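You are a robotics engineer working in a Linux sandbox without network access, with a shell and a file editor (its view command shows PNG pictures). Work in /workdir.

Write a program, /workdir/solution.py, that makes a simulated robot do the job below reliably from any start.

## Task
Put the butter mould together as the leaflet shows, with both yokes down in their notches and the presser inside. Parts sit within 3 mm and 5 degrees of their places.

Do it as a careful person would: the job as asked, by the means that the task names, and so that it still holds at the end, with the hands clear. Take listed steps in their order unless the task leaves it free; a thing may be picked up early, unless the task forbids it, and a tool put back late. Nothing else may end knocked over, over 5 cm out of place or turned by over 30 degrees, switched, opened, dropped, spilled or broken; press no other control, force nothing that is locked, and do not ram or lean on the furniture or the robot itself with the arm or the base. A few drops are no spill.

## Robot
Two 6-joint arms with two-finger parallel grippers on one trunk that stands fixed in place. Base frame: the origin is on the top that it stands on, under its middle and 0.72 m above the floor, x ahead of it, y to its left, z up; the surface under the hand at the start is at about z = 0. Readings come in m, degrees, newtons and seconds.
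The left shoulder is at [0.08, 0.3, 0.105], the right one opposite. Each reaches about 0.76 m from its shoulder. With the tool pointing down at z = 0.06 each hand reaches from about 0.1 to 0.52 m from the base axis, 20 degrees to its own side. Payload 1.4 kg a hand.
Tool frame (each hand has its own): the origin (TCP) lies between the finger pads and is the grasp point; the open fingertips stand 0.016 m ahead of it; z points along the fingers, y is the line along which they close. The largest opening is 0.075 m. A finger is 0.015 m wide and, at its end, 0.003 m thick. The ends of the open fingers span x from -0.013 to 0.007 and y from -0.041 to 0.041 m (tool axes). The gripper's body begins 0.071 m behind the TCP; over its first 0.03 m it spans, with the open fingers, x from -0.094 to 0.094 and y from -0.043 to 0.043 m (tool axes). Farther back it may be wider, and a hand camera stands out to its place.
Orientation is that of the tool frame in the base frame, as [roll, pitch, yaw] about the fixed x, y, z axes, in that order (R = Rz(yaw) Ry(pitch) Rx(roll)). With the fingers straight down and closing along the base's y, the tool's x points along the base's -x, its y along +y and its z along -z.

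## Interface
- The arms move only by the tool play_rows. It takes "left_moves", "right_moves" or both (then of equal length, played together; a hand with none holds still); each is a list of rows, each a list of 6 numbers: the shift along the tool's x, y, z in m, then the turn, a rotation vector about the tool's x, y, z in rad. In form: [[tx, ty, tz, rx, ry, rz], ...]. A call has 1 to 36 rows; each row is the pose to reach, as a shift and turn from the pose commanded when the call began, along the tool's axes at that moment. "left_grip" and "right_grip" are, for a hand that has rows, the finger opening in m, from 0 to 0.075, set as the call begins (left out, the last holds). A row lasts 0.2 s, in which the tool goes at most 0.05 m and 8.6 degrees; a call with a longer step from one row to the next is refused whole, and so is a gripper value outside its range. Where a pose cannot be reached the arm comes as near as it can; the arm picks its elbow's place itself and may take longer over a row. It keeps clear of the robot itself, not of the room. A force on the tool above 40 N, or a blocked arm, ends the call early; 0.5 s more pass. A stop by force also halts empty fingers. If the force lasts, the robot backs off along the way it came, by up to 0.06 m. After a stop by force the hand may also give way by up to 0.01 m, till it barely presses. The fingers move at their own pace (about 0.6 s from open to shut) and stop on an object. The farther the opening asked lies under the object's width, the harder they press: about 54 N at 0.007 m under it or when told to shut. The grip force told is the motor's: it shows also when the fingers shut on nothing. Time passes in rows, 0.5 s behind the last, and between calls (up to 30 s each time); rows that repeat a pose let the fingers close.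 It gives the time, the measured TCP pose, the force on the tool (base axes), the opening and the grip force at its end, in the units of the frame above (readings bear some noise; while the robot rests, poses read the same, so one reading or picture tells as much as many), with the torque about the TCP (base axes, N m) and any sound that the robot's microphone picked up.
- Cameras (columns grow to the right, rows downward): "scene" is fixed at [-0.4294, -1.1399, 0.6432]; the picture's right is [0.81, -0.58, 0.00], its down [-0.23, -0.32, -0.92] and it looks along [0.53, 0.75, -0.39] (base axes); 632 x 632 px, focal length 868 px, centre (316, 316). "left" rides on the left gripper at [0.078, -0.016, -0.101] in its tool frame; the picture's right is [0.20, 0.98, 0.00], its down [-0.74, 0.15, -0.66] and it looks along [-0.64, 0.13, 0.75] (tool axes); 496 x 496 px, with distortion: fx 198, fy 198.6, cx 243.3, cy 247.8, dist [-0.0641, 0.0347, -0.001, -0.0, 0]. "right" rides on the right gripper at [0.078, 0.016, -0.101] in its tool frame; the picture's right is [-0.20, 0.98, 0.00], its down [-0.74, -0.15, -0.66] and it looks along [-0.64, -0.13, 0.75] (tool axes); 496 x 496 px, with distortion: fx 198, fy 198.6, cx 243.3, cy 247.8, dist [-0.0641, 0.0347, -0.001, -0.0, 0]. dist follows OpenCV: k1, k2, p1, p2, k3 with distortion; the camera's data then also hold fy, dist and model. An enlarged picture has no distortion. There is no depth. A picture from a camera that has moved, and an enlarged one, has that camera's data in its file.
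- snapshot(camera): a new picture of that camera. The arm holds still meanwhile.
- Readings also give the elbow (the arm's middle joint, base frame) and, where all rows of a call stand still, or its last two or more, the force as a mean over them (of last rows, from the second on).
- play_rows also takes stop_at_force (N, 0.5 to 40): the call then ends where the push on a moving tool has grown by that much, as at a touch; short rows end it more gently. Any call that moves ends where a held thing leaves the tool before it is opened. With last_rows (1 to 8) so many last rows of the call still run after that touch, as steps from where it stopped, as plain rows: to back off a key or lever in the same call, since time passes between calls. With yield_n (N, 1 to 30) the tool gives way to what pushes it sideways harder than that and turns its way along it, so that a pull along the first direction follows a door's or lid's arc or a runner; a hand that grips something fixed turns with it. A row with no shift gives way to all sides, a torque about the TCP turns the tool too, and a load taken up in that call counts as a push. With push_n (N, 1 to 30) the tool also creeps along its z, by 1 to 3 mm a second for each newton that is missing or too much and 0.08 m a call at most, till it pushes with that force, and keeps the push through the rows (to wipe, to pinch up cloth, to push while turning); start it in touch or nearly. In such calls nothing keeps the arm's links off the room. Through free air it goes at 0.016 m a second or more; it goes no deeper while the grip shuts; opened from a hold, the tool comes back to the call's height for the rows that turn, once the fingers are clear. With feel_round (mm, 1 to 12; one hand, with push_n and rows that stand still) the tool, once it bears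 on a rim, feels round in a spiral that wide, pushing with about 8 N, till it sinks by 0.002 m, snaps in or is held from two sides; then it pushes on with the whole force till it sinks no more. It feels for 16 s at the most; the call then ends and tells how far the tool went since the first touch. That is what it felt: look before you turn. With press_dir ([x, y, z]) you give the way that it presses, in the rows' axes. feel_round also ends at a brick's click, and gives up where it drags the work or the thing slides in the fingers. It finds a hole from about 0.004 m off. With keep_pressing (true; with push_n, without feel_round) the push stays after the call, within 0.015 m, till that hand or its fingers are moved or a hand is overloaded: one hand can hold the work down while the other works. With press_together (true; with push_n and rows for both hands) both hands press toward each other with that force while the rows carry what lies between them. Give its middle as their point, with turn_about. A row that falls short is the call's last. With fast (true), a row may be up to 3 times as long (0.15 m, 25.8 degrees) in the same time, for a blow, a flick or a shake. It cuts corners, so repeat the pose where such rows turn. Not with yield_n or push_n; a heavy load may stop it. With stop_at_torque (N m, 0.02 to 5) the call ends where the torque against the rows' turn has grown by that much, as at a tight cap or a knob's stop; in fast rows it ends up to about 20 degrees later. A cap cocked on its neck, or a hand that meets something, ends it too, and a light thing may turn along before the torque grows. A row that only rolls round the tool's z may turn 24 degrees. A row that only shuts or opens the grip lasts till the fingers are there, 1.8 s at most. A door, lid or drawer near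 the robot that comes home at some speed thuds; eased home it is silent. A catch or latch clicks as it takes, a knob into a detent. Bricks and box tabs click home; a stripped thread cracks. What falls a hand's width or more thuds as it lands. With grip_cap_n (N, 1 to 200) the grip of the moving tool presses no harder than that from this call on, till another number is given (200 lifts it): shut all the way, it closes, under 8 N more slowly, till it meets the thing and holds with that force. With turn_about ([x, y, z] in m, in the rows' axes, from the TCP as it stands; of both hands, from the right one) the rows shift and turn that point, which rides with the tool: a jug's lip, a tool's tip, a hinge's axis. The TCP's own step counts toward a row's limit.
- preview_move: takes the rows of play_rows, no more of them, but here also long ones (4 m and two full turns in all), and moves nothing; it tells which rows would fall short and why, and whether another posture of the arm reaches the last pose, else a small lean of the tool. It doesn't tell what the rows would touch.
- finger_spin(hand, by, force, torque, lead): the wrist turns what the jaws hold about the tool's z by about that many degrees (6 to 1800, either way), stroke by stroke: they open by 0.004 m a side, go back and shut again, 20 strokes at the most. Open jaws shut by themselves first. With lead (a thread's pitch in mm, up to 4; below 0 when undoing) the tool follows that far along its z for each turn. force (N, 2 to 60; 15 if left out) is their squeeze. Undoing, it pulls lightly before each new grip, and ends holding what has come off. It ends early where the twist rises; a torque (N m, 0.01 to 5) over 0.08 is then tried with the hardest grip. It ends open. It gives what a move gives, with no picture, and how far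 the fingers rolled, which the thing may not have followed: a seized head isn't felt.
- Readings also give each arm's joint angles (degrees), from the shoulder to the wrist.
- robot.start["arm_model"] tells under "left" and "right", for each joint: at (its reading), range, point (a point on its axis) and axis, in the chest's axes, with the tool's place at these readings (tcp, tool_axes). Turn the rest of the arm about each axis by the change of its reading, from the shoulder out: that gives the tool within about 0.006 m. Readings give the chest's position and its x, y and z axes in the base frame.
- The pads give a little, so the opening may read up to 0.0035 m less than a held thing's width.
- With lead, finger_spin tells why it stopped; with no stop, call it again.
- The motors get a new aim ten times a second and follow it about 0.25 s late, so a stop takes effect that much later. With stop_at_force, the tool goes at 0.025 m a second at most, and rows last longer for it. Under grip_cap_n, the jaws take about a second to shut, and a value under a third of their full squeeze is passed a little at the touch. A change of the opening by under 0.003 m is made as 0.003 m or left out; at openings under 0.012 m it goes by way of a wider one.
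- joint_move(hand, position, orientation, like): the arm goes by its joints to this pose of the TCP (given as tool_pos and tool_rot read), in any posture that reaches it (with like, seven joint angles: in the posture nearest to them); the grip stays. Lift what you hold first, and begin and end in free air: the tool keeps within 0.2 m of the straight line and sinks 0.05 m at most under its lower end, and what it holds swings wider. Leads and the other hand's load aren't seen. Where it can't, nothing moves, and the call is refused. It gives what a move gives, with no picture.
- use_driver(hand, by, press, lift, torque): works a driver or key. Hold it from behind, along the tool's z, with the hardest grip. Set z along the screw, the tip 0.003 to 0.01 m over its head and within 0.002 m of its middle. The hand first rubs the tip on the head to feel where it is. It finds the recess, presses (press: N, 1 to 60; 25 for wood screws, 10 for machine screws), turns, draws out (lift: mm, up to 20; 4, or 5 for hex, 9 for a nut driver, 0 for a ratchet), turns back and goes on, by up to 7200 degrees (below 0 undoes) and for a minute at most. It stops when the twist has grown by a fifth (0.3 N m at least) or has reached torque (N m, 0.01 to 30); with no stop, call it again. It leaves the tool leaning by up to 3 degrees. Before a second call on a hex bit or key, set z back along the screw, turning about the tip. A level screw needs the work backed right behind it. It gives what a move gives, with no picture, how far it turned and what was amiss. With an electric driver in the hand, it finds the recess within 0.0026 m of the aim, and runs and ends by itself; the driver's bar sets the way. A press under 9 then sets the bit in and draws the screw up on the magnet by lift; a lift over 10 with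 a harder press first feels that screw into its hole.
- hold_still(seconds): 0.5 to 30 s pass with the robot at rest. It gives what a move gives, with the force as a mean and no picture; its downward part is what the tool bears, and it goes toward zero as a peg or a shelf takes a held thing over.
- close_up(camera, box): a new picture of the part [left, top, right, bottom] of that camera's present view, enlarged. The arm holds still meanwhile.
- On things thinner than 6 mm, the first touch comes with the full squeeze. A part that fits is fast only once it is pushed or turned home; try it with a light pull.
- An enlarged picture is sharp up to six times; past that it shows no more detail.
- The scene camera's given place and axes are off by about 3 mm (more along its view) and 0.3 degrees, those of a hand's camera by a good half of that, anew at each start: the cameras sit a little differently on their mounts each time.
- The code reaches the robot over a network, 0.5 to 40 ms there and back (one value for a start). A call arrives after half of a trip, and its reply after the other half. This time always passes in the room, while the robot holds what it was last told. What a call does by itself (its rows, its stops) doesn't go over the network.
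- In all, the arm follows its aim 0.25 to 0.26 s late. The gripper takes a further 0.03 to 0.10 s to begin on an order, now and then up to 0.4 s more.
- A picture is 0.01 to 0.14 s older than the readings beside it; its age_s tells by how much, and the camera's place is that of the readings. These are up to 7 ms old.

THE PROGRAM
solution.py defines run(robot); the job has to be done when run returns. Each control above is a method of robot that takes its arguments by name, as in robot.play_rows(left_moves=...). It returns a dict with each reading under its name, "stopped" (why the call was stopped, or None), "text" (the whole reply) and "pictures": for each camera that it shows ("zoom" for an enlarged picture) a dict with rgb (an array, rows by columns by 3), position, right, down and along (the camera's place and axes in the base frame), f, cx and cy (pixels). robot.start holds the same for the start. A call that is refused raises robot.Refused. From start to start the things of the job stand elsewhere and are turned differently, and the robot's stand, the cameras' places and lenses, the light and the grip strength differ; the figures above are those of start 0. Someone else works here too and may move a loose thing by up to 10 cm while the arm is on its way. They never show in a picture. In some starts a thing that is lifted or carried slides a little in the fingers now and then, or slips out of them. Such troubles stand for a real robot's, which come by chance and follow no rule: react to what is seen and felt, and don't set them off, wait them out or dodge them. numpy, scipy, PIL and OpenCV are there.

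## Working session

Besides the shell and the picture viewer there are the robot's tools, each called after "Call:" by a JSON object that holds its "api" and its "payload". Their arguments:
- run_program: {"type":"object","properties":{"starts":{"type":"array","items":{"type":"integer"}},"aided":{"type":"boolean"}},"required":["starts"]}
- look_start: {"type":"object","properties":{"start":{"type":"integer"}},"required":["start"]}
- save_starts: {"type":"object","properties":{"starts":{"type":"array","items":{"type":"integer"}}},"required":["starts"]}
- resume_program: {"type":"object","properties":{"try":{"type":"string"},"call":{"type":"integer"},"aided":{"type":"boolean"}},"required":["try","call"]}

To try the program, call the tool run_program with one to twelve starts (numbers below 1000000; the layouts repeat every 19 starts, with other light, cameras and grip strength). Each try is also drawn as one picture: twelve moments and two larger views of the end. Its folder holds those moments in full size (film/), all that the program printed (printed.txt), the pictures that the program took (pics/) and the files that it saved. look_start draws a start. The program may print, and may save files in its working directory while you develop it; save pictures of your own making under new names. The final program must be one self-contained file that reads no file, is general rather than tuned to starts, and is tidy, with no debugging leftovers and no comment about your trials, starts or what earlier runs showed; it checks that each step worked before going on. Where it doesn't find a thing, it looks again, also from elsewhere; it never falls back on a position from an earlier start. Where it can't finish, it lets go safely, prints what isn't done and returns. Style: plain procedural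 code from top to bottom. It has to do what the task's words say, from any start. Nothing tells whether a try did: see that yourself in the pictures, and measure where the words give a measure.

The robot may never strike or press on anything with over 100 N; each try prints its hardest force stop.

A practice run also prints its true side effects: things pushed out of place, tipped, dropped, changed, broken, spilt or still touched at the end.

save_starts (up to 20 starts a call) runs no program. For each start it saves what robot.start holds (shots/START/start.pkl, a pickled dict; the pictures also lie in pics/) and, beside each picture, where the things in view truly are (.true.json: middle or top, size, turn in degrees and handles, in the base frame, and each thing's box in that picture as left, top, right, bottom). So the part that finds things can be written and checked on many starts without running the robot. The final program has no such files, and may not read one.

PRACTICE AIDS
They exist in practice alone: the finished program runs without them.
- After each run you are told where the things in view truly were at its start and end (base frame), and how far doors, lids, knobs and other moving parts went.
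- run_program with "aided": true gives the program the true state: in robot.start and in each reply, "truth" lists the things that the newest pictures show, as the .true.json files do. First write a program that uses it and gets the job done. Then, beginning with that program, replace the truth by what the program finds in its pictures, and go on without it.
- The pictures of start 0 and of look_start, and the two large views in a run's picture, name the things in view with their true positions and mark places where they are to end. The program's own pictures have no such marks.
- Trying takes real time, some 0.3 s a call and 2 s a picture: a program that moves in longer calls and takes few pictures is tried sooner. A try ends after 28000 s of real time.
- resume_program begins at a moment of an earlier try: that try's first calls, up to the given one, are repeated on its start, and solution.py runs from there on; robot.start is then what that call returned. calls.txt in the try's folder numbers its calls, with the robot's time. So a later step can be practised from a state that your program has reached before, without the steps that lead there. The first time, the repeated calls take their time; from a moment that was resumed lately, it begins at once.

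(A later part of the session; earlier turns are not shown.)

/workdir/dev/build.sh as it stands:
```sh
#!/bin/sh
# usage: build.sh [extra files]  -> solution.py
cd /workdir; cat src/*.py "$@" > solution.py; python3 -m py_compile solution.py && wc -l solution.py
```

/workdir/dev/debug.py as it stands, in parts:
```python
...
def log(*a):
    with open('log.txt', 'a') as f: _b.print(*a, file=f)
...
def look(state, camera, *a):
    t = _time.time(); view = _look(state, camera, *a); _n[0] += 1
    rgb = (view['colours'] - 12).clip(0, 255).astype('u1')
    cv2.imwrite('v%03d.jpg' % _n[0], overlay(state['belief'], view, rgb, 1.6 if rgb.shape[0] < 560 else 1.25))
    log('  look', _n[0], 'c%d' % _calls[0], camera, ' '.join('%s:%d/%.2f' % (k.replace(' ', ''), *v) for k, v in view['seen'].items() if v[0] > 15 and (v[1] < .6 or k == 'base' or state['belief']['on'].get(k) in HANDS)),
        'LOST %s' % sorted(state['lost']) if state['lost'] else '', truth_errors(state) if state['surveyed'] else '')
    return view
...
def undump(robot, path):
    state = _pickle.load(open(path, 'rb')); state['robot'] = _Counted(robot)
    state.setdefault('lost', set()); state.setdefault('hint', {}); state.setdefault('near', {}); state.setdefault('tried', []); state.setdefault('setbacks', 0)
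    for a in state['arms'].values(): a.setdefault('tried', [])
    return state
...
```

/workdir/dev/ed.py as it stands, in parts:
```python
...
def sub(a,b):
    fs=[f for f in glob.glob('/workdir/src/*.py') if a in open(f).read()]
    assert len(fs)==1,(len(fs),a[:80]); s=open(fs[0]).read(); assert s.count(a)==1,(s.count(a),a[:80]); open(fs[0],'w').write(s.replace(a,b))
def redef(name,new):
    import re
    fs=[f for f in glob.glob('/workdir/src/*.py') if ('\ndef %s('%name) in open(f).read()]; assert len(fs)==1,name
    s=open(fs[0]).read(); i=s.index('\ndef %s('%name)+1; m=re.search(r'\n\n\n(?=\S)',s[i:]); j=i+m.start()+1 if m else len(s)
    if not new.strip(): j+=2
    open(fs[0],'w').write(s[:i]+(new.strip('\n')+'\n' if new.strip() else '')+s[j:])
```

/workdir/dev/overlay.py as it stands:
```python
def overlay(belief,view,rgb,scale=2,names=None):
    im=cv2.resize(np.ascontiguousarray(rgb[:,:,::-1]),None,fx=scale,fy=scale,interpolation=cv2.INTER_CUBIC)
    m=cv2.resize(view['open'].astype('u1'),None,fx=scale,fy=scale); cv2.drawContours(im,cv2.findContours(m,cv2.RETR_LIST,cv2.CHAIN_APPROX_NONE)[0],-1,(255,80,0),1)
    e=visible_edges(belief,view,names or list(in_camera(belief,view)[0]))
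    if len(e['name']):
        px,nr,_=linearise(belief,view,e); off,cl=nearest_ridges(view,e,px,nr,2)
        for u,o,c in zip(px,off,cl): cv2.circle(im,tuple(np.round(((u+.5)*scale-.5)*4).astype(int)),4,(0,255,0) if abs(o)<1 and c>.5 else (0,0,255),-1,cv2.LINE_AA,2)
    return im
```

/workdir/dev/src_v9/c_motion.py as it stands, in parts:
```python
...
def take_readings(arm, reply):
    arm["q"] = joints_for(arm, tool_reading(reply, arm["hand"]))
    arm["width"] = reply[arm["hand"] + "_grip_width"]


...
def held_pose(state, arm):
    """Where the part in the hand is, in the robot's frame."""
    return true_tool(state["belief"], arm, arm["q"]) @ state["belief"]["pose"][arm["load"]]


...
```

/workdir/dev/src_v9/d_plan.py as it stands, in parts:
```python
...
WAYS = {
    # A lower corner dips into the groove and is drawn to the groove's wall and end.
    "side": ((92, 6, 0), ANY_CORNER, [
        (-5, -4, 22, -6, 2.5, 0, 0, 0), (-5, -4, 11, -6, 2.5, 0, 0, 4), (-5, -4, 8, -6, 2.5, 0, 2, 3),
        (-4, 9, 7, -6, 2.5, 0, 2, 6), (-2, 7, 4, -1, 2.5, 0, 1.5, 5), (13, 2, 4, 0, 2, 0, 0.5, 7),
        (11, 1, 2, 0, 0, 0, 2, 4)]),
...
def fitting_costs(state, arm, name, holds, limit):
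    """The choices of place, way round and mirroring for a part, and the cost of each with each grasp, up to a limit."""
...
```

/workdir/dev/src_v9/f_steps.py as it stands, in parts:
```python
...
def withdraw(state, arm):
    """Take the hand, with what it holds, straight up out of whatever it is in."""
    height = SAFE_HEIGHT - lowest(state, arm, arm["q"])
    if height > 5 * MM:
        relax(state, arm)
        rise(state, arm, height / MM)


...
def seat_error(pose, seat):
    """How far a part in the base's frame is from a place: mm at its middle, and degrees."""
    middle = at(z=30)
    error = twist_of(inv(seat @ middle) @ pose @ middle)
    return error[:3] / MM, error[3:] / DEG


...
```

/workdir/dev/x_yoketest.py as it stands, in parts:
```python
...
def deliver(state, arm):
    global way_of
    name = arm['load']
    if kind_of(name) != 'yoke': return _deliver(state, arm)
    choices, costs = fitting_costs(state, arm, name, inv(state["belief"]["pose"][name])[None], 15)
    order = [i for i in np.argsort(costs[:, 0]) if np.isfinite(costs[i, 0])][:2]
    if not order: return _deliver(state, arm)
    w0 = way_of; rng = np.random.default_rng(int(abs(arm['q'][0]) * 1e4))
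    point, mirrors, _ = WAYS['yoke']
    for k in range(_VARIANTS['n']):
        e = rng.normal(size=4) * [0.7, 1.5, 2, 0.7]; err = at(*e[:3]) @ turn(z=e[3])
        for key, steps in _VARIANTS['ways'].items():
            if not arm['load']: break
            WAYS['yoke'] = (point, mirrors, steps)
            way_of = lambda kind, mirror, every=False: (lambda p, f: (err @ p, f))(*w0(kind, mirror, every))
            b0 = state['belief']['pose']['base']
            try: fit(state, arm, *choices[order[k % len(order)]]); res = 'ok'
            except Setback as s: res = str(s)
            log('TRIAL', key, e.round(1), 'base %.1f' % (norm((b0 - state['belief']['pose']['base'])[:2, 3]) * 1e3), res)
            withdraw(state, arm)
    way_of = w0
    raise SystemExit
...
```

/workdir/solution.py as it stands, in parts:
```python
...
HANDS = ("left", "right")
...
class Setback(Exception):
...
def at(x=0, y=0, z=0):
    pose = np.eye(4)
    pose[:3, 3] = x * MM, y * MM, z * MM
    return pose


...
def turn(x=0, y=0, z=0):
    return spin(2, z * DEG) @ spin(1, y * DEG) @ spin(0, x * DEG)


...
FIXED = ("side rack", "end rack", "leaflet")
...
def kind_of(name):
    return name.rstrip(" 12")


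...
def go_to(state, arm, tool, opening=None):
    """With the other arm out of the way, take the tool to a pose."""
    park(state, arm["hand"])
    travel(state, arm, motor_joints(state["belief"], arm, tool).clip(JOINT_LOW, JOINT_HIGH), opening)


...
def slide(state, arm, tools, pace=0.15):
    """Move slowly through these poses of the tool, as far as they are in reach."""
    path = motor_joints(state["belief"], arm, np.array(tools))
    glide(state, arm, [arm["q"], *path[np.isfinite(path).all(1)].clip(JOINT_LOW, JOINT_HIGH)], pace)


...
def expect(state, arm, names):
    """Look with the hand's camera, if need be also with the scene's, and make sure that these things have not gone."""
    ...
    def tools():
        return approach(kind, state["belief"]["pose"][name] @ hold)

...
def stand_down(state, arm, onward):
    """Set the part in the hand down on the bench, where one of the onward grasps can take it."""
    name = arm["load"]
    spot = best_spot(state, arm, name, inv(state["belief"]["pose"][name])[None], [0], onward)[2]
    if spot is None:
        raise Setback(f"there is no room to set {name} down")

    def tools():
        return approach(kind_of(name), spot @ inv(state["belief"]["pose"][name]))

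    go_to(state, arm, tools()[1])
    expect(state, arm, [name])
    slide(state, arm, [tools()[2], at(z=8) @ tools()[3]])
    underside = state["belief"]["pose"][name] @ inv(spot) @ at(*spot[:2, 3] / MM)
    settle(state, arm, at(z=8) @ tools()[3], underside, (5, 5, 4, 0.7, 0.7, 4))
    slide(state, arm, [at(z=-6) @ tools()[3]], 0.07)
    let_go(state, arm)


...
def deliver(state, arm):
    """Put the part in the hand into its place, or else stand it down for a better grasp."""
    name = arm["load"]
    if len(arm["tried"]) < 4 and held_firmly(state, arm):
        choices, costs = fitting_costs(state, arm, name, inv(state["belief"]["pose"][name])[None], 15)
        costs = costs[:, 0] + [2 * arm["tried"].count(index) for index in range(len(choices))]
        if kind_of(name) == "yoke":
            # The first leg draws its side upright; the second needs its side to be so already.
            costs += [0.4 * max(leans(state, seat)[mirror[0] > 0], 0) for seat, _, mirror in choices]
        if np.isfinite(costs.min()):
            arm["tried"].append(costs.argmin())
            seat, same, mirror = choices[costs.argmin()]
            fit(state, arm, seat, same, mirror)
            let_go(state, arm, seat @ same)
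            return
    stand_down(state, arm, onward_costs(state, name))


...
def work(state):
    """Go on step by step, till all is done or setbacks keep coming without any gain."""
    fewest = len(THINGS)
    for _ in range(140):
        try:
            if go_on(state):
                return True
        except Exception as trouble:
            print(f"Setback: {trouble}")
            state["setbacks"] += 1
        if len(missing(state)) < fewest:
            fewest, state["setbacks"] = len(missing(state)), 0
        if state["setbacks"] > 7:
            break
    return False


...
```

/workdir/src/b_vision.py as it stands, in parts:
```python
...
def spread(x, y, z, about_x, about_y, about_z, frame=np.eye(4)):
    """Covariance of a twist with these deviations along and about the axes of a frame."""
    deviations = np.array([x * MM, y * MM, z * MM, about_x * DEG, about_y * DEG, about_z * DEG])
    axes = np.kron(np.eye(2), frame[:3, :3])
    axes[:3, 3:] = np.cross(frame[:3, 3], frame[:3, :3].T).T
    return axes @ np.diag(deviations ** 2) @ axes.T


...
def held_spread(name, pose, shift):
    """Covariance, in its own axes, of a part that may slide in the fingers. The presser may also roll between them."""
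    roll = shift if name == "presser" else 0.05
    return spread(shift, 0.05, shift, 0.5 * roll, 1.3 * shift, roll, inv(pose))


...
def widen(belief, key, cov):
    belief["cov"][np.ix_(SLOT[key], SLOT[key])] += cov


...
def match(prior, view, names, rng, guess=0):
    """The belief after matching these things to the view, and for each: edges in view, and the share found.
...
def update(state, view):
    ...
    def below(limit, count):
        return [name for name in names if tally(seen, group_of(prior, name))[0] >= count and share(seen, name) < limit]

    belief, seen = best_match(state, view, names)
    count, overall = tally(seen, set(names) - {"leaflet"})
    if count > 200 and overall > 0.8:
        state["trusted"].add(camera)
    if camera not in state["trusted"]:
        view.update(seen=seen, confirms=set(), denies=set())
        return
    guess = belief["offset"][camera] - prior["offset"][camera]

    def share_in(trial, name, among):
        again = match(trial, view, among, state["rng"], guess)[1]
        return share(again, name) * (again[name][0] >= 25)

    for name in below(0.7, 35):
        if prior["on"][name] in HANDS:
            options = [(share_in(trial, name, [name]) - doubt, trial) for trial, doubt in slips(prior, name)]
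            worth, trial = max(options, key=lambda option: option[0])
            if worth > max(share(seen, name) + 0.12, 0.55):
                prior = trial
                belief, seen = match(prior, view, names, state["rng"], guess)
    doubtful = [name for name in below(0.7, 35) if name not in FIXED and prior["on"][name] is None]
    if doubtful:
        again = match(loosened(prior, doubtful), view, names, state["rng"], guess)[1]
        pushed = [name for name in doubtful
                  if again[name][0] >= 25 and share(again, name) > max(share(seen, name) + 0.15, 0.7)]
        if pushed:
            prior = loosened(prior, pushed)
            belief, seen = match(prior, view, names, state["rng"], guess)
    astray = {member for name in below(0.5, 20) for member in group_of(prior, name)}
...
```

```bash
cd /workdir; python - <<'E'
import sys; sys.path.insert(0,'dev')
from ed import *
s=open('src/b_vision.py').read()
i=s.index('    guess = belief["offset"][camera] - prior["offset"][camera]\n\n    def share_in'); j=s.index('    doubtful = [name for name in below(0.7, 35) if name not in FIXED')
s=s[:i]+'''    guess = belief["offset"][camera] - prior["offset"][camera]
    for name in below(0.7, 35):
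        slipped = prior["on"][name] in HANDS and best_slip(prior, view, name, seen[name], state["rng"], guess)
        if slipped:
            prior = slipped
            belief, seen = match(prior, view, names, state["rng"], guess)
'''+s[j:]
open('src/b_vision.py','w').write(s)
redef('slips','''
def slips(name, pose):
    """The poses of a part that has slid down in the fingers or turned about their pads, with spread and handicap."""
    for depth in (0, 9, 18, 27):
        slid = pose @ at(z=-depth)
        yield slid, held_spread(name, slid, 5), 0.03 + 0.002 * depth
    for angle in range(-32, 33, 8):
        turned = at(z=10) @ turn(y=angle) @ at(z=-10) @ pose
        yield turned, spread(0.7, 0, 0.7, 0, 4, 0, inv(turned) @ at(z=10)), 0.002 * abs(angle)


def best_slip(belief, view, name, seen, rng, guess):
    """The belief with the slip of a part in the fingers that suits a view clearly better than none, if there is one."""
    best, best_worth = None, max(seen[1] + 0.18, 0.55)
    for pose, cov, handicap in slips(name, belief["pose"][name]):
        trial = copy.deepcopy(belief)
        trial["pose"][name] = pose
        widen(trial, name, cov)
        count, share = match(trial, view, [name], rng, guess)[1][name]
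        worth = share * min(count / seen[0], 1) ** 0.5 - handicap
        if count >= 25 and worth > best_worth:
            best, best_worth = trial, worth
    return best
''')
sub('''    go_to(state, arm, tools()[1])
    expect(state, arm, [name])
    slide(state, arm, [tools()[2]''','''    go_to(state, arm, tools()[1])
    if name not in look(state, arm["hand"])["confirms"]:
        look(state, "scene", spot[:3, 3])
    slide(state, arm, [tools()[2]''')
sub('len(arm["tried"]) < 4 and','len(arm["tried"]) < 2 and')
sub('''    """Put the part in the hand into its place, or else stand it down for a better grasp."""''','''    """Put the part in the hand into its place; or stand it down for a new grasp, at the latest after two tries."""''')
sub('if state["setbacks"] > 7:','if state["setbacks"] > 11:')
E
grep -n 'setbacks' src/*.py
cat > dev/x_miss.py <<'E'


# ===== forced misses (practice only) =====
_missed = {}
_way_of = way_of
_fit2 = fit
_MISS = {'yoke': (2, lambda sx, sy: at(7 * sx, 0, 0)), 'side': (1, lambda sx, sy: at(25 * sx, 0, 0)), 'end': (0, None), 'presser': (0, None)}
def fit(state, arm, seat, same, mirror):
    global way_of
    k = kind_of(arm['load']); n, err = _MISS[k]
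    if _missed.get(k, 0) < n:
        _missed[k] = _missed.get(k, 0) + 1; log('FORCED MISS', k)
        way_of = lambda kind, m, every=False: (lambda p, f: (err(*m) @ p, f))(*_way_of(kind, m, every))
    try: return _fit2(state, arm, seat, same, mirror)
    finally: way_of = _way_of
E
dev/build.sh dev/debug.py dev/x_miss.py; python -c "import ast;ast.parse(open('solution.py').read())"
```

```text
src/d_plan.py:277:    return choices, np.where(costs < limit + state["setbacks"], costs, np.inf)
src/d_plan.py:302:    total += state["setbacks"] * state["rng"].random(len(spots))
src/e_job.py:59:        swing(state, state["arms"][camera], outward + state["setbacks"] * state["rng"].uniform(-2, 2))
src/f_steps.py:352:             "tried": [], "setbacks": 0}
src/f_steps.py:359:    """Go on step by step, till all is done or setbacks keep coming without any gain."""
src/f_steps.py:367:            state["setbacks"] += 1
src/f_steps.py:369:            fewest, state["setbacks"] = len(missing(state)), 0
src/f_steps.py:370:        if state["setbacks"] > 11:
2298 solution.py
```

Call:
{"api": "run_program", "payload": {"starts": [2001,2011,1004,1007,2009,2006], "aided": true}}

```text
start 2001: the program ran to its end; ended at 542 s after 295 calls; force stops 0; side effects: none; picture: runs/037_start2001/film.png
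truly, at the start (base frame, m): carved mould base middle [0.396, -0.184, 0.011], turned -129.0 degrees; mould side middle [0.345, 0.068, 0.046], turned 0.0 degrees; mould end middle [0.325, -0.384, 0.046], turned -90.0 degrees; mould yoke middle [0.47, 0.238, 0.019], turned 111.0 degrees; mould side middle [0.345, 0.012, 0.046], turned 0.0 degrees; mould end middle [0.325, -0.436, 0.046], turned -90.0 degrees; mould yoke middle [0.346, 0.124, 0.019], turned 95.0 degrees; butter presser middle [0.349, -0.586, 0.05], turned 72.0 degrees; leaflet middle [0.648, -0.266, 0.133], turned -85.0 degrees; cream crock middle [0.685, 0.3, 0.075], turned -90.0 degrees
truly, at the end (base frame, m): carved mould base middle [0.399, -0.187, 0.011], turned -130.0 degrees; mould side middle [0.427, -0.21, 0.05], turned -130.0 degrees; mould end middle [0.36, -0.233, 0.05], turned -130.0 degrees; mould yoke middle [0.449, -0.127, 0.076], turned 50.0 degrees; mould side middle [0.371, -0.164, 0.05], turned 50.0 degrees; mould end middle [0.437, -0.141, 0.05], turned -130.0 degrees; mould yoke middle [0.349, -0.247, 0.076], turned 50.0 degrees; butter presser middle [0.398, -0.187, 0.072], turned 51.0 degrees
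[44] Setback: side 2 did not go home
[211] Setback: yoke 2 did not go home
[295] The mould is put together.

start 2011: the program ran to its end; ended at 769 s after 416 calls; force stops 0; side effects: none; picture: runs/037_start2011/film.png
truly, at the start (base frame, m): carved mould base middle [0.254, -0.126, 0.011], turned 70.0 degrees; mould side middle [0.345, 0.168, 0.046], turned 0.0 degrees; mould end middle [0.325, -0.284, 0.046], turned -90.0 degrees; mould yoke middle [0.287, 0.232, 0.019], turned 41.0 degrees; mould side middle [0.345, 0.112, 0.046], turned 0.0 degrees; mould end middle [0.325, -0.336, 0.046], turned -90.0 degrees; mould yoke middle [0.438, 0.356, 0.019], turned -101.0 degrees; butter presser middle [0.184, -0.429, 0.05], turned -102.0 degrees; leaflet middle [0.559, -0.221, 0.133], turned -72.0 degrees; cream crock middle [0.685, 0.4, 0.075], turned -90.0 degrees; butter crock middle [0.695, -0.56, 0.045], turned -90.0 degrees
truly, at the end (base frame, m): carved mould base middle [0.25, -0.116, 0.011], turned 69.0 degrees; mould side middle [0.215, -0.103, 0.05], turned 69.0 degrees; mould end middle [0.27, -0.059, 0.05], turned -111.0 degrees; mould yoke middle [0.221, -0.189, 0.076], turned 69.0 degrees; mould side middle [0.283, -0.129, 0.05], turned -111.0 degrees; mould end middle [0.227, -0.172, 0.05], turned -111.0 degrees; mould yoke middle [0.277, -0.043, 0.076], turned -111.0 degrees; butter presser middle [0.248, -0.116, 0.072], turned -111.0 degrees
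[45] Setback: side 2 did not go home
[259] Setback: yoke 1 did not go home
[275] Setback: yoke 1 did not go home
[315] Setback: yoke 1 did not go home
[328] Setback: yoke 1 did not go home
[365] Setback: yoke 1 did not go home
[416] The mould is put together.

start 1004: the program ran to its end; ended at 1593 s after 696 calls; force stops 1, the hardest at 40 N; side effects: none; picture: runs/037_start1004/film.png
truly, at the start (base frame, m): carved mould base middle [0.254, -0.126, 0.011], turned 70.0 degrees; mould side middle [0.345, 0.168, 0.046], turned 0.0 degrees; mould end middle [0.325, -0.284, 0.046], turned -90.0 degrees; mould yoke middle [0.287, 0.232, 0.019], turned 41.0 degrees; mould side middle [0.345, 0.112, 0.046], turned 0.0 degrees; mould end middle [0.325, -0.336, 0.046], turned -90.0 degrees; mould yoke middle [0.438, 0.356, 0.019], turned -101.0 degrees; butter presser middle [0.184, -0.429, 0.05], turned -102.0 degrees; leaflet middle [0.559, -0.221, 0.133], turned -72.0 degrees; cream crock middle [0.685, 0.4, 0.075], turned -90.0 degrees; butter crock middle [0.695, -0.56, 0.045], turned -90.0 degrees
truly, at the end (base frame, m): carved mould base middle [0.255, -0.111, 0.011], turned 68.0 degrees; mould side middle [0.221, -0.098, 0.05], turned 68.0 degrees; mould end middle [0.232, -0.167, 0.05], turned -111.0 degrees; mould yoke middle [0.226, -0.183, 0.076], turned -112.0 degrees; mould side middle [0.288, -0.124, 0.05], turned -112.0 degrees; mould end middle [0.277, -0.055, 0.05], turned -112.0 degrees; mould yoke middle [0.283, -0.039, 0.076], turned -112.0 degrees; butter presser middle [0.254, -0.112, 0.072], turned -112.0 degrees
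r as the arm can: row 3 (row 3: the arm would meet the robot's body; short by 0.005 m and 1.0 degrees)"]
[569]   !! play_rows None ["right hand out of reach, approached as far as the arm can: row 3 (row 3: the arm would meet the robot's body; short by 0.01 m and 0.0 degrees)"]
[571]   !! play_rows None ["right hand out of reach, approached as far as the arm can: row 3 (row 3: the arm would meet the robot's body; short by 0.01 m and 0.0 degrees)"]
[573]   !! play_rows None ["right hand out of reach, approached as far as the arm can: row 3 (row 3: the arm would meet the robot's body; short by 0.011 m and 0.0 degrees)"]
[577] Setback: the fingers did not close on presser
[582]   !! play_rows None ["right hand out of reach, approached as far as the arm can: row 2 (row 2: the arm would meet the robot's body; short by 0.005 m and 1.0 degrees)"]
[584]   !! play_rows None ["right hand out of reach, approached as far as the arm can: row 3 (row 3: the arm would meet the robot's body; short by 0.005 m and 1.0 degrees)"]
[586]   !! play_rows None ["right hand out of reach, approached as far as the arm can: row 3 (row 3: the arm would meet the robot's body; short by 0.005 m and 1.0 degrees)"]
[588]   !! play_rows None ["right hand out of reach, approached as far as the arm can: row 3 (row 3: the arm would meet the robot's body; short by 0.005 m and 1.0 degrees)"]
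[590]   !! play_rows None ["right hand out of reach, approached as far as the arm can: row 2 (row 2: the arm would meet the robot's body; short by 0.008 m and 1.0 degrees)"]
[593]   !! play_rows None ["right hand out of reach, approached as far as the arm can: row 1 (row 1: the arm would meet the robot's body; short by 0.013 m and 0.0 degrees)"]
[595]   !! play_rows None ["right hand out of reach, approached as far as the arm can: row 1 (row 1: the arm would meet the robot's body; short by 0.013 m and 0.0 degrees)"]
[597]   !! play_rows None ["right hand out of reach, approached as far as the arm can: row 1 (row 1: the arm would meet the robot's body; short by 0.012 m and 0.0 degrees)"]
[599]   !! play_rows None ["right hand out of reach, approached as far as the arm can: row 1 (row 1: the arm would meet the robot's body; short by 0.012 m and 0.0 degrees)"]
[603] Setback: the fingers did not close on presser
[653]   !! play_rows stopped in row 7 (right hand): the held thing left the tool; the commanded pose is now the measured one []
[654] Setback: presser has left the fingers
[696] The mould is put together.

start 1007: the program ran to its end; ended at 678 s after 356 calls; force stops 0; side effects: none; picture: runs/037_start1007/film.png
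truly, at the start (base frame, m): carved mould base middle [0.352, -0.102, 0.011], turned 51.0 degrees; mould side middle [0.295, 0.118, 0.046], turned 0.0 degrees; mould end middle [0.275, -0.334, 0.046], turned -90.0 degrees; mould yoke middle [0.455, 0.16, 0.019], turned -36.0 degrees; mould side middle [0.295, 0.062, 0.046], turned 0.0 degrees; mould end middle [0.275, -0.386, 0.046], turned -90.0 degrees; mould yoke middle [0.257, 0.264, 0.019], turned 98.0 degrees; butter presser middle [0.248, -0.505, 0.05], turned 112.0 degrees; leaflet middle [0.608, -0.203, 0.133], turned -96.0 degrees; cream crock middle [0.635, 0.35, 0.075], turned -90.0 degrees; butter crock middle [0.645, -0.61, 0.045], turned -90.0 degrees
truly, at the end (base frame, m): carved mould base middle [0.356, -0.101, 0.011], turned 52.0 degrees; mould side middle [0.384, -0.123, 0.05], turned -128.0 degrees; mould end middle [0.393, -0.053, 0.05], turned -128.0 degrees; mould yoke middle [0.403, -0.039, 0.076], turned -128.0 degrees; mould side middle [0.327, -0.079, 0.05], turned 52.0 degrees; mould end middle [0.318, -0.148, 0.05], turned -128.0 degrees; mould yoke middle [0.308, -0.162, 0.076], turned -128.0 degrees; butter presser middle [0.356, -0.102, 0.072], turned -128.0 degrees
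[43] Setback: side 2 did not go home
[268] Setback: yoke 1 did not go home
[286] Setback: yoke 1 did not go home
[356] The mould is put together.

start 2009: the program ran to its end; ended at 570 s after 300 calls; force stops 0; side effects: none; picture: runs/037_start2009/film.png
truly, at the start (base frame, m): carved mould base middle [0.27, -0.248, 0.011], turned -62.0 degrees; mould side middle [0.295, 0.018, 0.046], turned 0.0 degrees; mould end middle [0.275, -0.434, 0.046], turned -90.0 degrees; mould yoke middle [0.464, -0.013, 0.019], turned 41.0 degrees; mould side middle [0.295, -0.038, 0.046], turned 0.0 degrees; mould end middle [0.275, -0.486, 0.046], turned -90.0 degrees; mould yoke middle [0.24, 0.162, 0.019], turned -2.0 degrees; butter presser middle [0.286, -0.626, 0.05], turned 40.0 degrees; leaflet middle [0.576, -0.383, 0.133], turned -90.0 degrees; cream crock middle [0.635, 0.25, 0.075], turned -90.0 degrees
truly, at the end (base frame, m): carved mould base middle [0.267, -0.248, 0.011], turned -63.0 degrees; mould side middle [0.235, -0.264, 0.05], turned 117.0 degrees; mould end middle [0.294, -0.301, 0.05], turned -63.0 degrees; mould yoke middle [0.231, -0.178, 0.076], turned -63.0 degrees; mould side middle [0.299, -0.232, 0.05], turned -63.0 degrees; mould end middle [0.239, -0.195, 0.05], turned -63.0 degrees; mould yoke middle [0.302, -0.317, 0.076], turned -63.0 degrees; butter presser middle [0.266, -0.248, 0.072], turned 117.0 degrees
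[46] Setback: side 2 did not go home
[192] Setback: yoke 2 did not go home
[300] The mould is put together.

start 2006: the program ran to its end; ended at 933 s after 468 calls; force stops 0; side effects: none; picture: runs/037_start2006/film.png
truly, at the start (base frame, m): carved mould base middle [0.429, -0.135, 0.011], turned 175.0 degrees; mould side middle [0.345, 0.168, 0.046], turned 0.0 degrees; mould end middle [0.325, -0.284, 0.046], turned -90.0 degrees; mould yoke middle [0.359, 0.266, 0.019], turned 176.0 degrees; mould side middle [0.345, 0.112, 0.046], turned 0.0 degrees; mould end middle [0.325, -0.336, 0.046], turned -90.0 degrees; mould yoke middle [0.21, -0.036, 0.019], turned 84.0 degrees; butter presser middle [0.243, -0.546, 0.05], turned -10.0 degrees; cream crock middle [0.685, 0.4, 0.075], turned -90.0 degrees; leaflet middle [0.678, -0.115, 0.133], turned -93.0 degrees; butter crock middle [0.695, -0.56, 0.045], turned -90.0 degrees
truly, at the end (base frame, m): carved mould base middle [0.427, -0.136, 0.011], turned 175.0 degrees; mould side middle [0.423, -0.172, 0.05], turned 175.0 degrees; mould end middle [0.486, -0.142, 0.05], turned -5.0 degrees; mould yoke middle [0.349, -0.13, 0.076], turned -5.0 degrees; mould side middle [0.429, -0.1, 0.05], turned -5.0 degrees; mould end middle [0.366, -0.132, 0.05], turned -5.0 degrees; mould yoke middle [0.504, -0.143, 0.076], turned 175.0 degrees; butter presser middle [0.425, -0.137, 0.072], turned 175.0 degrees
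[47] Setback: side 2 did not go home
[108]   !! play_rows stopped in row 6 (right hand): the held thing left the tool; the commanded pose is now the measured one ['heard: thud']
[109] Setback: side 1 has left the fingers
[129]   !! play_rows stopped in row 12 (right hand): the held thing left the tool; the commanded pose is now the measured one []
[130] Setback: side 1 has left the fingers
[289] Setback: yoke 1 did not go home
[302] Setback: yoke 1 did not go home
[361]   !! play_rows None ["left hand out of reach, approached as far as the arm can: row 4 (row 4: the arm would meet the robot's body; short by 0.007 m and 1.0 degrees)"]
[365]   !! play_rows None ["left hand out of reach, approached as far as the arm can: row 5 (row 5: the arm would meet the robot's body; short by 0.004 m and 0.0 degrees)"]
[468] The mould is put together.
```

```bash
cd /workdir; grep -v "^  look" runs/037_start2011/log.txt | sed -n '/TAKE yoke/,$p' | sed 's/ F .*//' | cut -c1-130 | grep -v "^  (" | head -80; echo; cut -c1-110 runs/037_start1004/printed.txt | grep -v "out of reach"
```

```text
TAKE yoke 2 left call 184 [ 0.   0.  44.5] [ 0.3  0.  -1. ]
FORCED MISS yoke
 fit yoke 2 call 198 left (-1, 1) hold [-0.3 -2.2 44.4]
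      hover [14.1 -6.3 42.7] [ 0.6 10.6  0.1]
      led [ 1.7 -2.2  4.4] [-8.1  0.9 -0.2]
      led [ 1.9 -2.2 -1.1] [-0.3 -0.4 -0.4]
      end [-1.5 -1.  -0.8] [-0.4  0.1 -0.7]
  base moved [-0.2 -0.2] -0.0 q [-58.  25.  79.  62. -10. -35.]
TAKE yoke 1 left call 214 [ 0.   0.  44.4] [ 0.1  0.  -1. ]
STAND yoke 1 call 225
TAKE yoke 1 right call 237 [ 0.   0.  44.4] [-0.1  0.  -1. ]
FORCED MISS yoke
 fit yoke 1 call 250 right (1, 1) hold [-0.8  0.  44.6]
      hover [14.1 -7.  45.4] [ 0.2 11.5  0. ]
      led [ 3.  -2.7 15.2] [-9.5  1.9  0.5]
      led [ 3.5 -3.3 17.3] [-1.1  0.5  1. ]
      led [ 5.7 -3.4 17.4] [-0.8 -0.6  1.2]
   SHIFTED yoke 1 held [-9.1 -0.   0.7 -0.  15.1 -0.1]
      end [-6.5 -3.3  6.4] [-1.4 15.4  0.8]
  base moved [0.2 0.1] 0.2 q [ 28. -13. 117.  73.   6.  46.]
>>> [259] Setback: yoke 1 did not go home
 fit yoke 1 call 261 right (1, 1) hold [-3.9 -0.1 44.9]
      hover [ 7.2 -6.1 43. ] [-0.7 10.8  0.2]
      led [-1.1  4.4  8.1] [-7.5  0.8  0.1]
      led [-1.4  5.7  7.5] [ 0.1 -0.1  0.3]
      led [-3.1  5.4  6.2] [-1.1  1.   0.3]
   SHIFTED yoke 1 held [-3.2 -0.  -0.4 -0.   4.9 -0. ]
      end [ 2.1  4.6 10.6] [-1.7 -3.7  0.8]
  base moved [-0.   0.4] -0.2 q [  52.  -26.  130.   74.   10. -110.]
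>>> [275] Setback: yoke 1 did not go home
STAND yoke 1 call 277
TAKE yoke 1 right call 289 [ 0.   0.  44.4] [ 0.1  0.  -1. ]
  settle [-2.4 -2.4 -1.3] [-0.5  0.2  0. ]
 fit yoke 1 call 304 right (1, 1) hold [ 2.2  0.3 45.7]
      hover [ 5.2 -6.4 43.5] [-0.9 11.4  0.1]
      led [0.5 8.9 7.3] [-6.4 -0.1 -0.1]
      led [-1.4 10.5  5.6] [-0.1  1.2 -0.3]
      end [-2.3 10.6  7.3] [-0.6  1.2 -0.2]
  base moved [ 0.2 -0. ] -0.1 q [ 25. -16. 121.  71.   7.  44.]
>>> [315] Setback: yoke 1 did not go home
 fit yoke 1 call 317 right (1, 1) hold [ 2.1  0.2 45.2]
      hover [ 5.9 -6.2 45. ] [-0.5 11.3  0.2]
      led [0.1 5.5 8. ] [-7.6  0.3  0.1]
      led [-0.9  6.5  7.7] [-0.6  0.5  0.3]
      led [-1.   6.5  6.3] [-0.2  1.   0.3]
      end [-2.6  7.3  7.1] [-0.6  1.2  0.1]
  base moved [-0.  -0.1] 0.1 q [ 26. -15. 121.  70.   7.  45.]
>>> [328] Setback: yoke 1 did not go home
STAND yoke 1 call 330
TAKE yoke 1 right call 342 [ 0.   0.  44.5] [ 0.3  0.  -1. ]
 fit yoke 1 call 353 right (1, 1) hold [-0.6  0.1 43.6]
      hover [ 7.1 -5.3 43.6] [ 0.2 10.9 -0.2]
      led [0.2 5.3 7. ] [-7.2  0.2 -0.3]
      led [-2.6  6.4  5.4] [-0.3  1.3 -0.4]
      end [-2.9  6.9  7.4] [-0.6  1.1 -0.2]
  base moved [0.1 0.1] 0.1 q [ 32. -19. 124.  68.  15.  50.]
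>>> [365] Setback: yoke 1 did not go home
 fit yoke 1 call 367 right (-1, 1) hold [-0.6  0.  43. ]
      hover [ 6.7 -5.9 41.9] [ 0.2 11.   0.2]
      led [1.7 0.4 7.6] [-8.3 -0.4  0.4]
      led [3.6 1.1 1.2] [ 0.  -0.7  0.7]
      end [2.6 0.5 0.9] [-0.1 -1.   0.2]
  base moved [-0.   0.1] -0.2 q [ 34. -18. 125.  66.  15.  52.]
TAKE presser right call 381 [ 0.  0. 75.] [ 0.  -0.3 -1. ]
 fit presser call 393 right (-1, 1) hold [-0.6  0.1 73.7]
      hover [-5.5 -5.2 80.6] [-8.7  4.9  0.5]
      led [ 0.7  1.4 42.6] [-0.  -0.3  0.4]
      led [ 0.3  2.5 19.6] [ 0.2 -0.2  0.2]
      led [-0.   2.8  1. ] [ 0.1 -0.   0.1]
      led [-0.9  2.4 -1.8] [-0.3  0.3  0.2]
      end [-0.2  0.9 -2. ] [-0.2  0.3  0.3]
  base moved [-0.4  0.2] -0.3 q [ 44.  -3. 113.  62.  15.  52.]
>>> [416] The mould is put together.

[48] Setback: side 2 did not go home
[217] Setback: yoke 1 did not go home
[302]   !! play_rows stopped in row 12 (right hand): the held thing left the tool; the commanded pose is now t
[303] Setback: presser has left the fingers
[530] Setback: presser is not found
[559]   !! play_rows stopped in row 4 (right hand): the force on the tool passed its limit at 40 N (the readin
[560] Setback: the right arm was stopped: stopped in row 4 (right hand): the force on the tool passed its limi
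[577] Setback: the fingers did not close on presser
[603] Setback: the fingers did not close on presser
[653]   !! play_rows stopped in row 7 (right hand): the held thing left the tool; the commanded pose is now th
[654] Setback: presser has left the fingers
[696] The mould is put together.
```

```bash
cd /workdir; ls dev/x_*; ls runs/037_start2011/st*.pkl runs/037_start2011/fit*.pkl | xargs -n1 basename | tr '\n' ' '; sed -n 300,306p runs/037_start2011/calls.txt
cat > dev/x_yoke2.py <<'E'


# ===== yoke way trials from a saved moment (practice only) =====
_V = eval(open('/workdir/dev/yokeways').read())
def run(robot):
    global way_of
    state = undump(robot, _V['state'])
    for a in state['arms'].values(): take_readings(a, robot.start) if a['hand'] + '_tool_pos' in robot.start else None
    arm = [a for a in state['arms'].values() if a['load']][0]; name = arm['load']
    choices, costs = fitting_costs(state, arm, name, inv(state["belief"]["pose"][name])[None], 15)
    order = [i for i in np.argsort(costs[:, 0]) if np.isfinite(costs[i, 0])][:_V.get('choices', 2)]
    w0 = way_of; rng = np.random.default_rng(_V.get('seed', 0))
    point, mirrors, _ = WAYS['yoke']
    for k in range(_V['n']):
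        e = rng.normal(size=4) * _V['sd']; err = at(*e[:3]) @ turn(z=e[3])
        for key, steps in _V['ways'].items():
            if not arm['load']: return
            WAYS['yoke'] = (point, mirrors, steps)
            way_of = lambda kind, mirror, every=False: (lambda p, f: (err @ p, f))(*w0(kind, mirror, every))
            b0 = state['belief']['pose']['base']; ch = choices[order[k % len(order)]]
            try: fit(state, arm, *ch); res = 'ok'
            except Setback as s: res = str(s)
            if not arm['load']: return
            sh, le = seat_error(inv(state["belief"]["pose"]["base"]) @ held_pose(state, arm), ch[0] @ ch[1])
            log('TRIAL', key, ch[2], e.round(1), 'base %.1f' % (norm((b0 - state['belief']['pose']['base'])[:2, 3]) * 1e3), sh, res)
            withdraw(state, arm)
E
cat > dev/yokeways <<'E'
(lambda head: {'n': 8, 'state': '/workdir/runs/037_start2011/fit304.pkl', 'sd': [.5, 1, 1.2, .5], 'ways': {
 'old': head + [(0, -6, 8, -6, 0, 0, 2, 6), (0, 10, 6, -6, 0, 0, 2, 10)],
 'deep': head + [(0, -7, 5, -6, 0, 0, 3, 6), (0, 9, 1, -6, 0, 0, 4, 12)],
 'back': head + [(0, -7, 6, -6, 0, 0, 3, 6), (0, 8, 2, -6, 0, 0, 4, 10), (0, 6, 1, 5, 0, 0, 4, 4), (0, -6, 0, 5, 0, 0, 4, 8)],
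}})([(6, -6, 43, 0, 11, 0, 0, 0), (6, -6, 22, 0, 11, 0, 0, 6), (-2.5, -6, 22, 0, 11, 0, 0, 4), (-1.5, -6, 18, 0, 0, 0, 0, 5)])
E
dev/build.sh dev/debug.py dev/x_yoke2.py
```

```text
dev/x_deep.py
dev/x_dropdata.py
dev/x_drops.py
dev/x_dropstop.py
dev/x_endtest.py
dev/x_miss.py
dev/x_nudge.py
dev/x_recover.py
dev/x_resume.py
dev/x_survey.py
dev/x_yoketest.py
fit031.pkl fit047.pkl fit102.pkl fit130.pkl fit164.pkl fit198.pkl fit250.pkl fit261.pkl fit304.pkl fit317.pkl fit353.pkl fit367.pkl fit393.pkl st002.pkl st029.pkl st045.pkl st066.pkl st076.pkl st089.pkl st100.pkl st118.pkl st128.pkl st151.pkl st162.pkl st184.pkl st196.pkl st214.pkl st223.pkl st235.pkl st248.pkl st259.pkl st275.pkl st287.pkl st302.pkl st315.pkl st328.pkl st340.pkl st351.pkl st365.pkl st381.pkl st391.pkl st413.pkl 300 561.7 s play_rows
301 563.9 s play_rows
302 563.9 s close_up
303 565.4 s play_rows
304 568.3 s play_rows
305 573.8 s play_rows
306 573.8 s close_up
2309 solution.py
```

Call:
{"api": "resume_program", "payload": {"try": "037_start2011", "call": 304, "aided": true}}

```text
start 2011: the program ran to its end; ended at 1100 s after 294 calls; force stops 0; side effects: bm yoke0 is still touched; picture: runs/038_start2011/film.png
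truly, at the start (base frame, m): carved mould base middle [0.254, -0.126, 0.011], turned 70.0 degrees; mould side middle [0.345, 0.168, 0.046], turned 0.0 degrees; mould end middle [0.325, -0.284, 0.046], turned -90.0 degrees; mould yoke middle [0.287, 0.232, 0.019], turned 41.0 degrees; mould side middle [0.345, 0.112, 0.046], turned 0.0 degrees; mould end middle [0.325, -0.336, 0.046], turned -90.0 degrees; mould yoke middle [0.438, 0.356, 0.019], turned -101.0 degrees; butter presser middle [0.184, -0.429, 0.05], turned -102.0 degrees; leaflet middle [0.559, -0.221, 0.133], turned -72.0 degrees; cream crock middle [0.685, 0.4, 0.075], turned -90.0 degrees; butter crock middle [0.695, -0.56, 0.045], turned -90.0 degrees
truly, at the end (base frame, m): carved mould base middle [0.248, -0.121, 0.011], turned 69.0 degrees; mould side middle [0.214, -0.108, 0.05], turned 70.0 degrees; mould end middle [0.269, -0.065, 0.05], turned -111.0 degrees; mould yoke middle [0.221, -0.194, 0.124], turned 70.0 degrees; mould side middle [0.281, -0.134, 0.05], turned -111.0 degrees; mould end middle [0.227, -0.177, 0.05], turned -110.0 degrees; mould yoke middle [0.275, -0.048, 0.076], turned -110.0 degrees; butter presser middle [0.184, -0.429, 0.05], turned -102.0 degrees; leaflet middle [0.559, -0.221, 0.133], turned -72.0 degrees
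```

```bash
cd /workdir; grep -h TRIAL runs/038_*/log.txt
```

```text
TRIAL old (1, 1) [ 0.1 -0.1  0.8  0.1] base 0.2 [  1.7 -12.4   8.1] yoke 1 did not go home
TRIAL deep (1, 1) [ 0.1 -0.1  0.8  0.1] base 0.2 [ 2.4 -0.4  0.4] ok
TRIAL back (1, 1) [ 0.1 -0.1  0.8  0.1] base 0.2 [ 2.6 -0.8  0.4] ok
TRIAL old (-1, 1) [-0.3  0.4  1.6  0.5] base 0.1 [ 1.8 -8.   8. ] yoke 1 did not go home
TRIAL deep (-1, 1) [-0.3  0.4  1.6  0.5] base 0.2 [ 1.8 -0.3 -0.1] ok
TRIAL back (-1, 1) [-0.3  0.4  1.6  0.5] base 0.3 [ 2.4 -0.7 -0.2] ok
TRIAL old (1, 1) [-0.4 -1.3 -0.7  0. ] base 0.3 [ 2.  -4.7  7.9] yoke 1 did not go home
TRIAL deep (1, 1) [-0.4 -1.3 -0.7  0. ] base 0.4 [ 2.2 -0.3  0.1] ok
TRIAL back (1, 1) [-0.4 -1.3 -0.7  0. ] base 0.1 [ 2.3 -0.7 -0.2] ok
TRIAL old (-1, 1) [-1.2 -0.2 -1.5 -0.4] base 0.1 [ 2.3 -0.6 -0.4] ok
TRIAL deep (-1, 1) [-1.2 -0.2 -1.5 -0.4] base 0.7 [ 2.2 -0.6 -0.3] ok
TRIAL back (-1, 1) [-1.2 -0.2 -1.5 -0.4] base 0.3 [ 1.8 -0.7 -0. ] ok
TRIAL old (1, 1) [-0.3 -0.3  0.5  0.5] base 0.4 [  2.5 -10.3   8.2] yoke 1 did not go home
TRIAL deep (1, 1) [-0.3 -0.3  0.5  0.5] base 0.2 [ 2.7 -0.3  0. ] ok
TRIAL back (1, 1) [-0.3 -0.3  0.5  0.5] base 0.2 [ 2.3 -0.6  0.3] ok
TRIAL old (-1, 1) [-0.1  1.4 -0.8  0.2] base 0.4 [ 3.  -5.9  7.7] yoke 1 did not go home
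TRIAL deep (-1, 1) [-0.1  1.4 -0.8  0.2] base 0.2 [ 2.6 -0.4 -0.1] ok
TRIAL back (-1, 1) [-0.1  1.4 -0.8  0.2] base 0.3 [ 2.7 -0.7  0. ] ok
TRIAL old (1, 1) [ 0.5  0.1 -0.9 -0.5] base 0.2 [ 3.3 -5.3  7.9] yoke 1 did not go home
TRIAL deep (1, 1) [ 0.5  0.1 -0.9 -0.5] base 0.2 [ 2.5 -0.6 -0.3] ok
TRIAL back (1, 1) [ 0.5  0.1 -0.9 -0.5] base 0.3 [ 2.8 -0.8 -0.2] ok
TRIAL old (-1, 1) [-0.2  0.2 -1.2 -0.1] base 0.2 [ 2.2 -0.4 -0.1] ok
TRIAL deep (-1, 1) [-0.2  0.2 -1.2 -0.1] base 1.3 [ 2.1 -0.6 -0.3] ok
TRIAL back (-1, 1) [-0.2  0.2 -1.2 -0.1] base 0.1 [ 2.2 -0.8  0. ] ok
```

```bash
cd /workdir; cat > dev/yokeways <<'E'
(lambda head: {'n': 10, 'seed': 5, 'state': '/workdir/runs/037_start2011/fit304.pkl', 'sd': [.7, 1.5, 2.5, .7], 'ways': {
 'deep': head + [(0, -7, 5, -6, 0, 0, 3, 6), (0, 9, 1, -6, 0, 0, 4, 12)],
 'back': head + [(0, -7, 6, -6, 0, 0, 3, 6), (0, 8, 2, -6, 0, 0, 4, 10), (0, 6, 1, 5, 0, 0, 4, 4), (0, -6, 0, 5, 0, 0, 4, 8)],
}})([(6, -6, 43, 0, 11, 0, 0, 0), (6, -6, 22, 0, 11, 0, 0, 6), (-2.5, -6, 22, 0, 11, 0, 0, 4), (-1.5, -6, 18, 0, 0, 0, 0, 5)])
E
```

```text
(no output)
```

Call:
{"api": "resume_program", "payload": {"try": "037_start2011", "call": 304, "aided": true}}

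```text
start 2011: the program ran to its end; ended at 1004 s after 262 calls; force stops 0; side effects: bm yoke0 is still touched; picture: runs/039_start2011/film.png
truly, at the start (base frame, m): carved mould base middle [0.254, -0.126, 0.011], turned 70.0 degrees; mould side middle [0.345, 0.168, 0.046], turned 0.0 degrees; mould end middle [0.325, -0.284, 0.046], turned -90.0 degrees; mould yoke middle [0.287, 0.232, 0.019], turned 41.0 degrees; mould side middle [0.345, 0.112, 0.046], turned 0.0 degrees; mould end middle [0.325, -0.336, 0.046], turned -90.0 degrees; mould yoke middle [0.438, 0.356, 0.019], turned -101.0 degrees; butter presser middle [0.184, -0.429, 0.05], turned -102.0 degrees; leaflet middle [0.559, -0.221, 0.133], turned -72.0 degrees; cream crock middle [0.685, 0.4, 0.075], turned -90.0 degrees; butter crock middle [0.695, -0.56, 0.045], turned -90.0 degrees
truly, at the end (base frame, m): carved mould base middle [0.249, -0.12, 0.011], turned 69.0 degrees; mould side middle [0.215, -0.107, 0.05], turned 69.0 degrees; mould end middle [0.27, -0.064, 0.05], turned -111.0 degrees; mould yoke middle [0.25, -0.183, 0.128], turned 68.0 degrees; mould side middle [0.282, -0.133, 0.05], turned -111.0 degrees; mould end middle [0.228, -0.176, 0.05], turned -111.0 degrees; mould yoke middle [0.276, -0.047, 0.076], turned -111.0 degrees; butter presser middle [0.184, -0.429, 0.05], turned -102.0 degrees; leaflet middle [0.559, -0.221, 0.133], turned -72.0 degrees
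```

```bash
cd /workdir; grep -h TRIAL runs/039_*/log.txt; sed -i 's/\[0.7, 1.5, 2, 0.7\]/[0.7, 1.5, 2.5, 0.7]/' dev/x_yoketest.py; dev/build.sh dev/debug.py dev/x_yoketest.py
```

```text
TRIAL deep (1, 1) [-0.6 -2.  -0.6  0.3] base 0.4 [ 2.6 -0.3  0.4] ok
TRIAL back (1, 1) [-0.6 -2.  -0.6  0.3] base 0.2 [ 1.8 -0.7 -0. ] ok
TRIAL deep (-1, 1) [ 0.8  0.2 -1.4 -0.5] base 0.0 [ 2.3 -0.5 -0.2] ok
TRIAL back (-1, 1) [ 0.8  0.2 -1.4 -0.5] base 0.1 [ 2.3 -0.5 -0.1] ok
TRIAL deep (1, 1) [ 0.5  2.5  0.7 -0.9] base 0.7 [ 2.9 -0.5  0.1] ok
TRIAL back (1, 1) [ 0.5  2.5  0.7 -0.9] base 0.1 [ 3.  -0.7  0.4] ok
TRIAL deep (-1, 1) [-0.7  2.4  0.5 -1.2] base 0.2 [-7.4 -0.4  9.2] yoke 1 did not go home
TRIAL back (-1, 1) [-0.7  2.4  0.5 -1.2] base 0.3 [ 8.1  2.3 32.7] yoke 1 could not be lined up
TRIAL deep (1, 1) [-0.1 -1.7 -1.6 -0.3] base 0.6 [ 1.7 -0.4  0.1] ok
TRIAL back (1, 1) [-0.1 -1.7 -1.6 -0.3] base 0.3 [ 1.8 -0.9  0.3] ok
TRIAL deep (-1, 1) [-0.5  0.8 -0.2 -0.4] base 0.4 [ 9.4  4.6 33.2] yoke 1 could not be lined up
TRIAL back (-1, 1) [-0.5  0.8 -0.2 -0.4] base 0.1 [ 9.4  5.  34. ] yoke 1 could not be lined up
TRIAL deep (1, 1) [ 0.3  1.2 -4.1 -0.2] base 0.7 [ 2.8 -0.3  0.7] ok
TRIAL back (1, 1) [ 0.3  1.2 -4.1 -0.2] base 0.8 [ 2.1 -0.7  0.7] ok
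TRIAL deep (-1, 1) [-0.7 -0.3 -3.2  0. ] base 0.5 [10.5  6.  32.7] yoke 1 could not be lined up
TRIAL back (-1, 1) [-0.7 -0.3 -3.2  0. ] base 0.2 [11.   6.2 33.2] yoke 1 could not be lined up
TRIAL deep (1, 1) [-0.  -0.5 -2.6 -0.3] base 0.6 [ 1.6 -0.7 -0.1] ok
TRIAL back (1, 1) [-0.  -0.5 -2.6 -0.3] base 0.3 [ 3.3 -1.   0.6] ok
TRIAL deep (-1, 1) [-0.8 -2.   0.6 -0.8] base 0.4 [10.2  8.2 36.5] yoke 1 could not be lined up
TRIAL back (-1, 1) [-0.8 -2.   0.6 -0.8] base 0.1 [10.   6.9 36.5] yoke 1 could not be lined up
2314 solution.py
```

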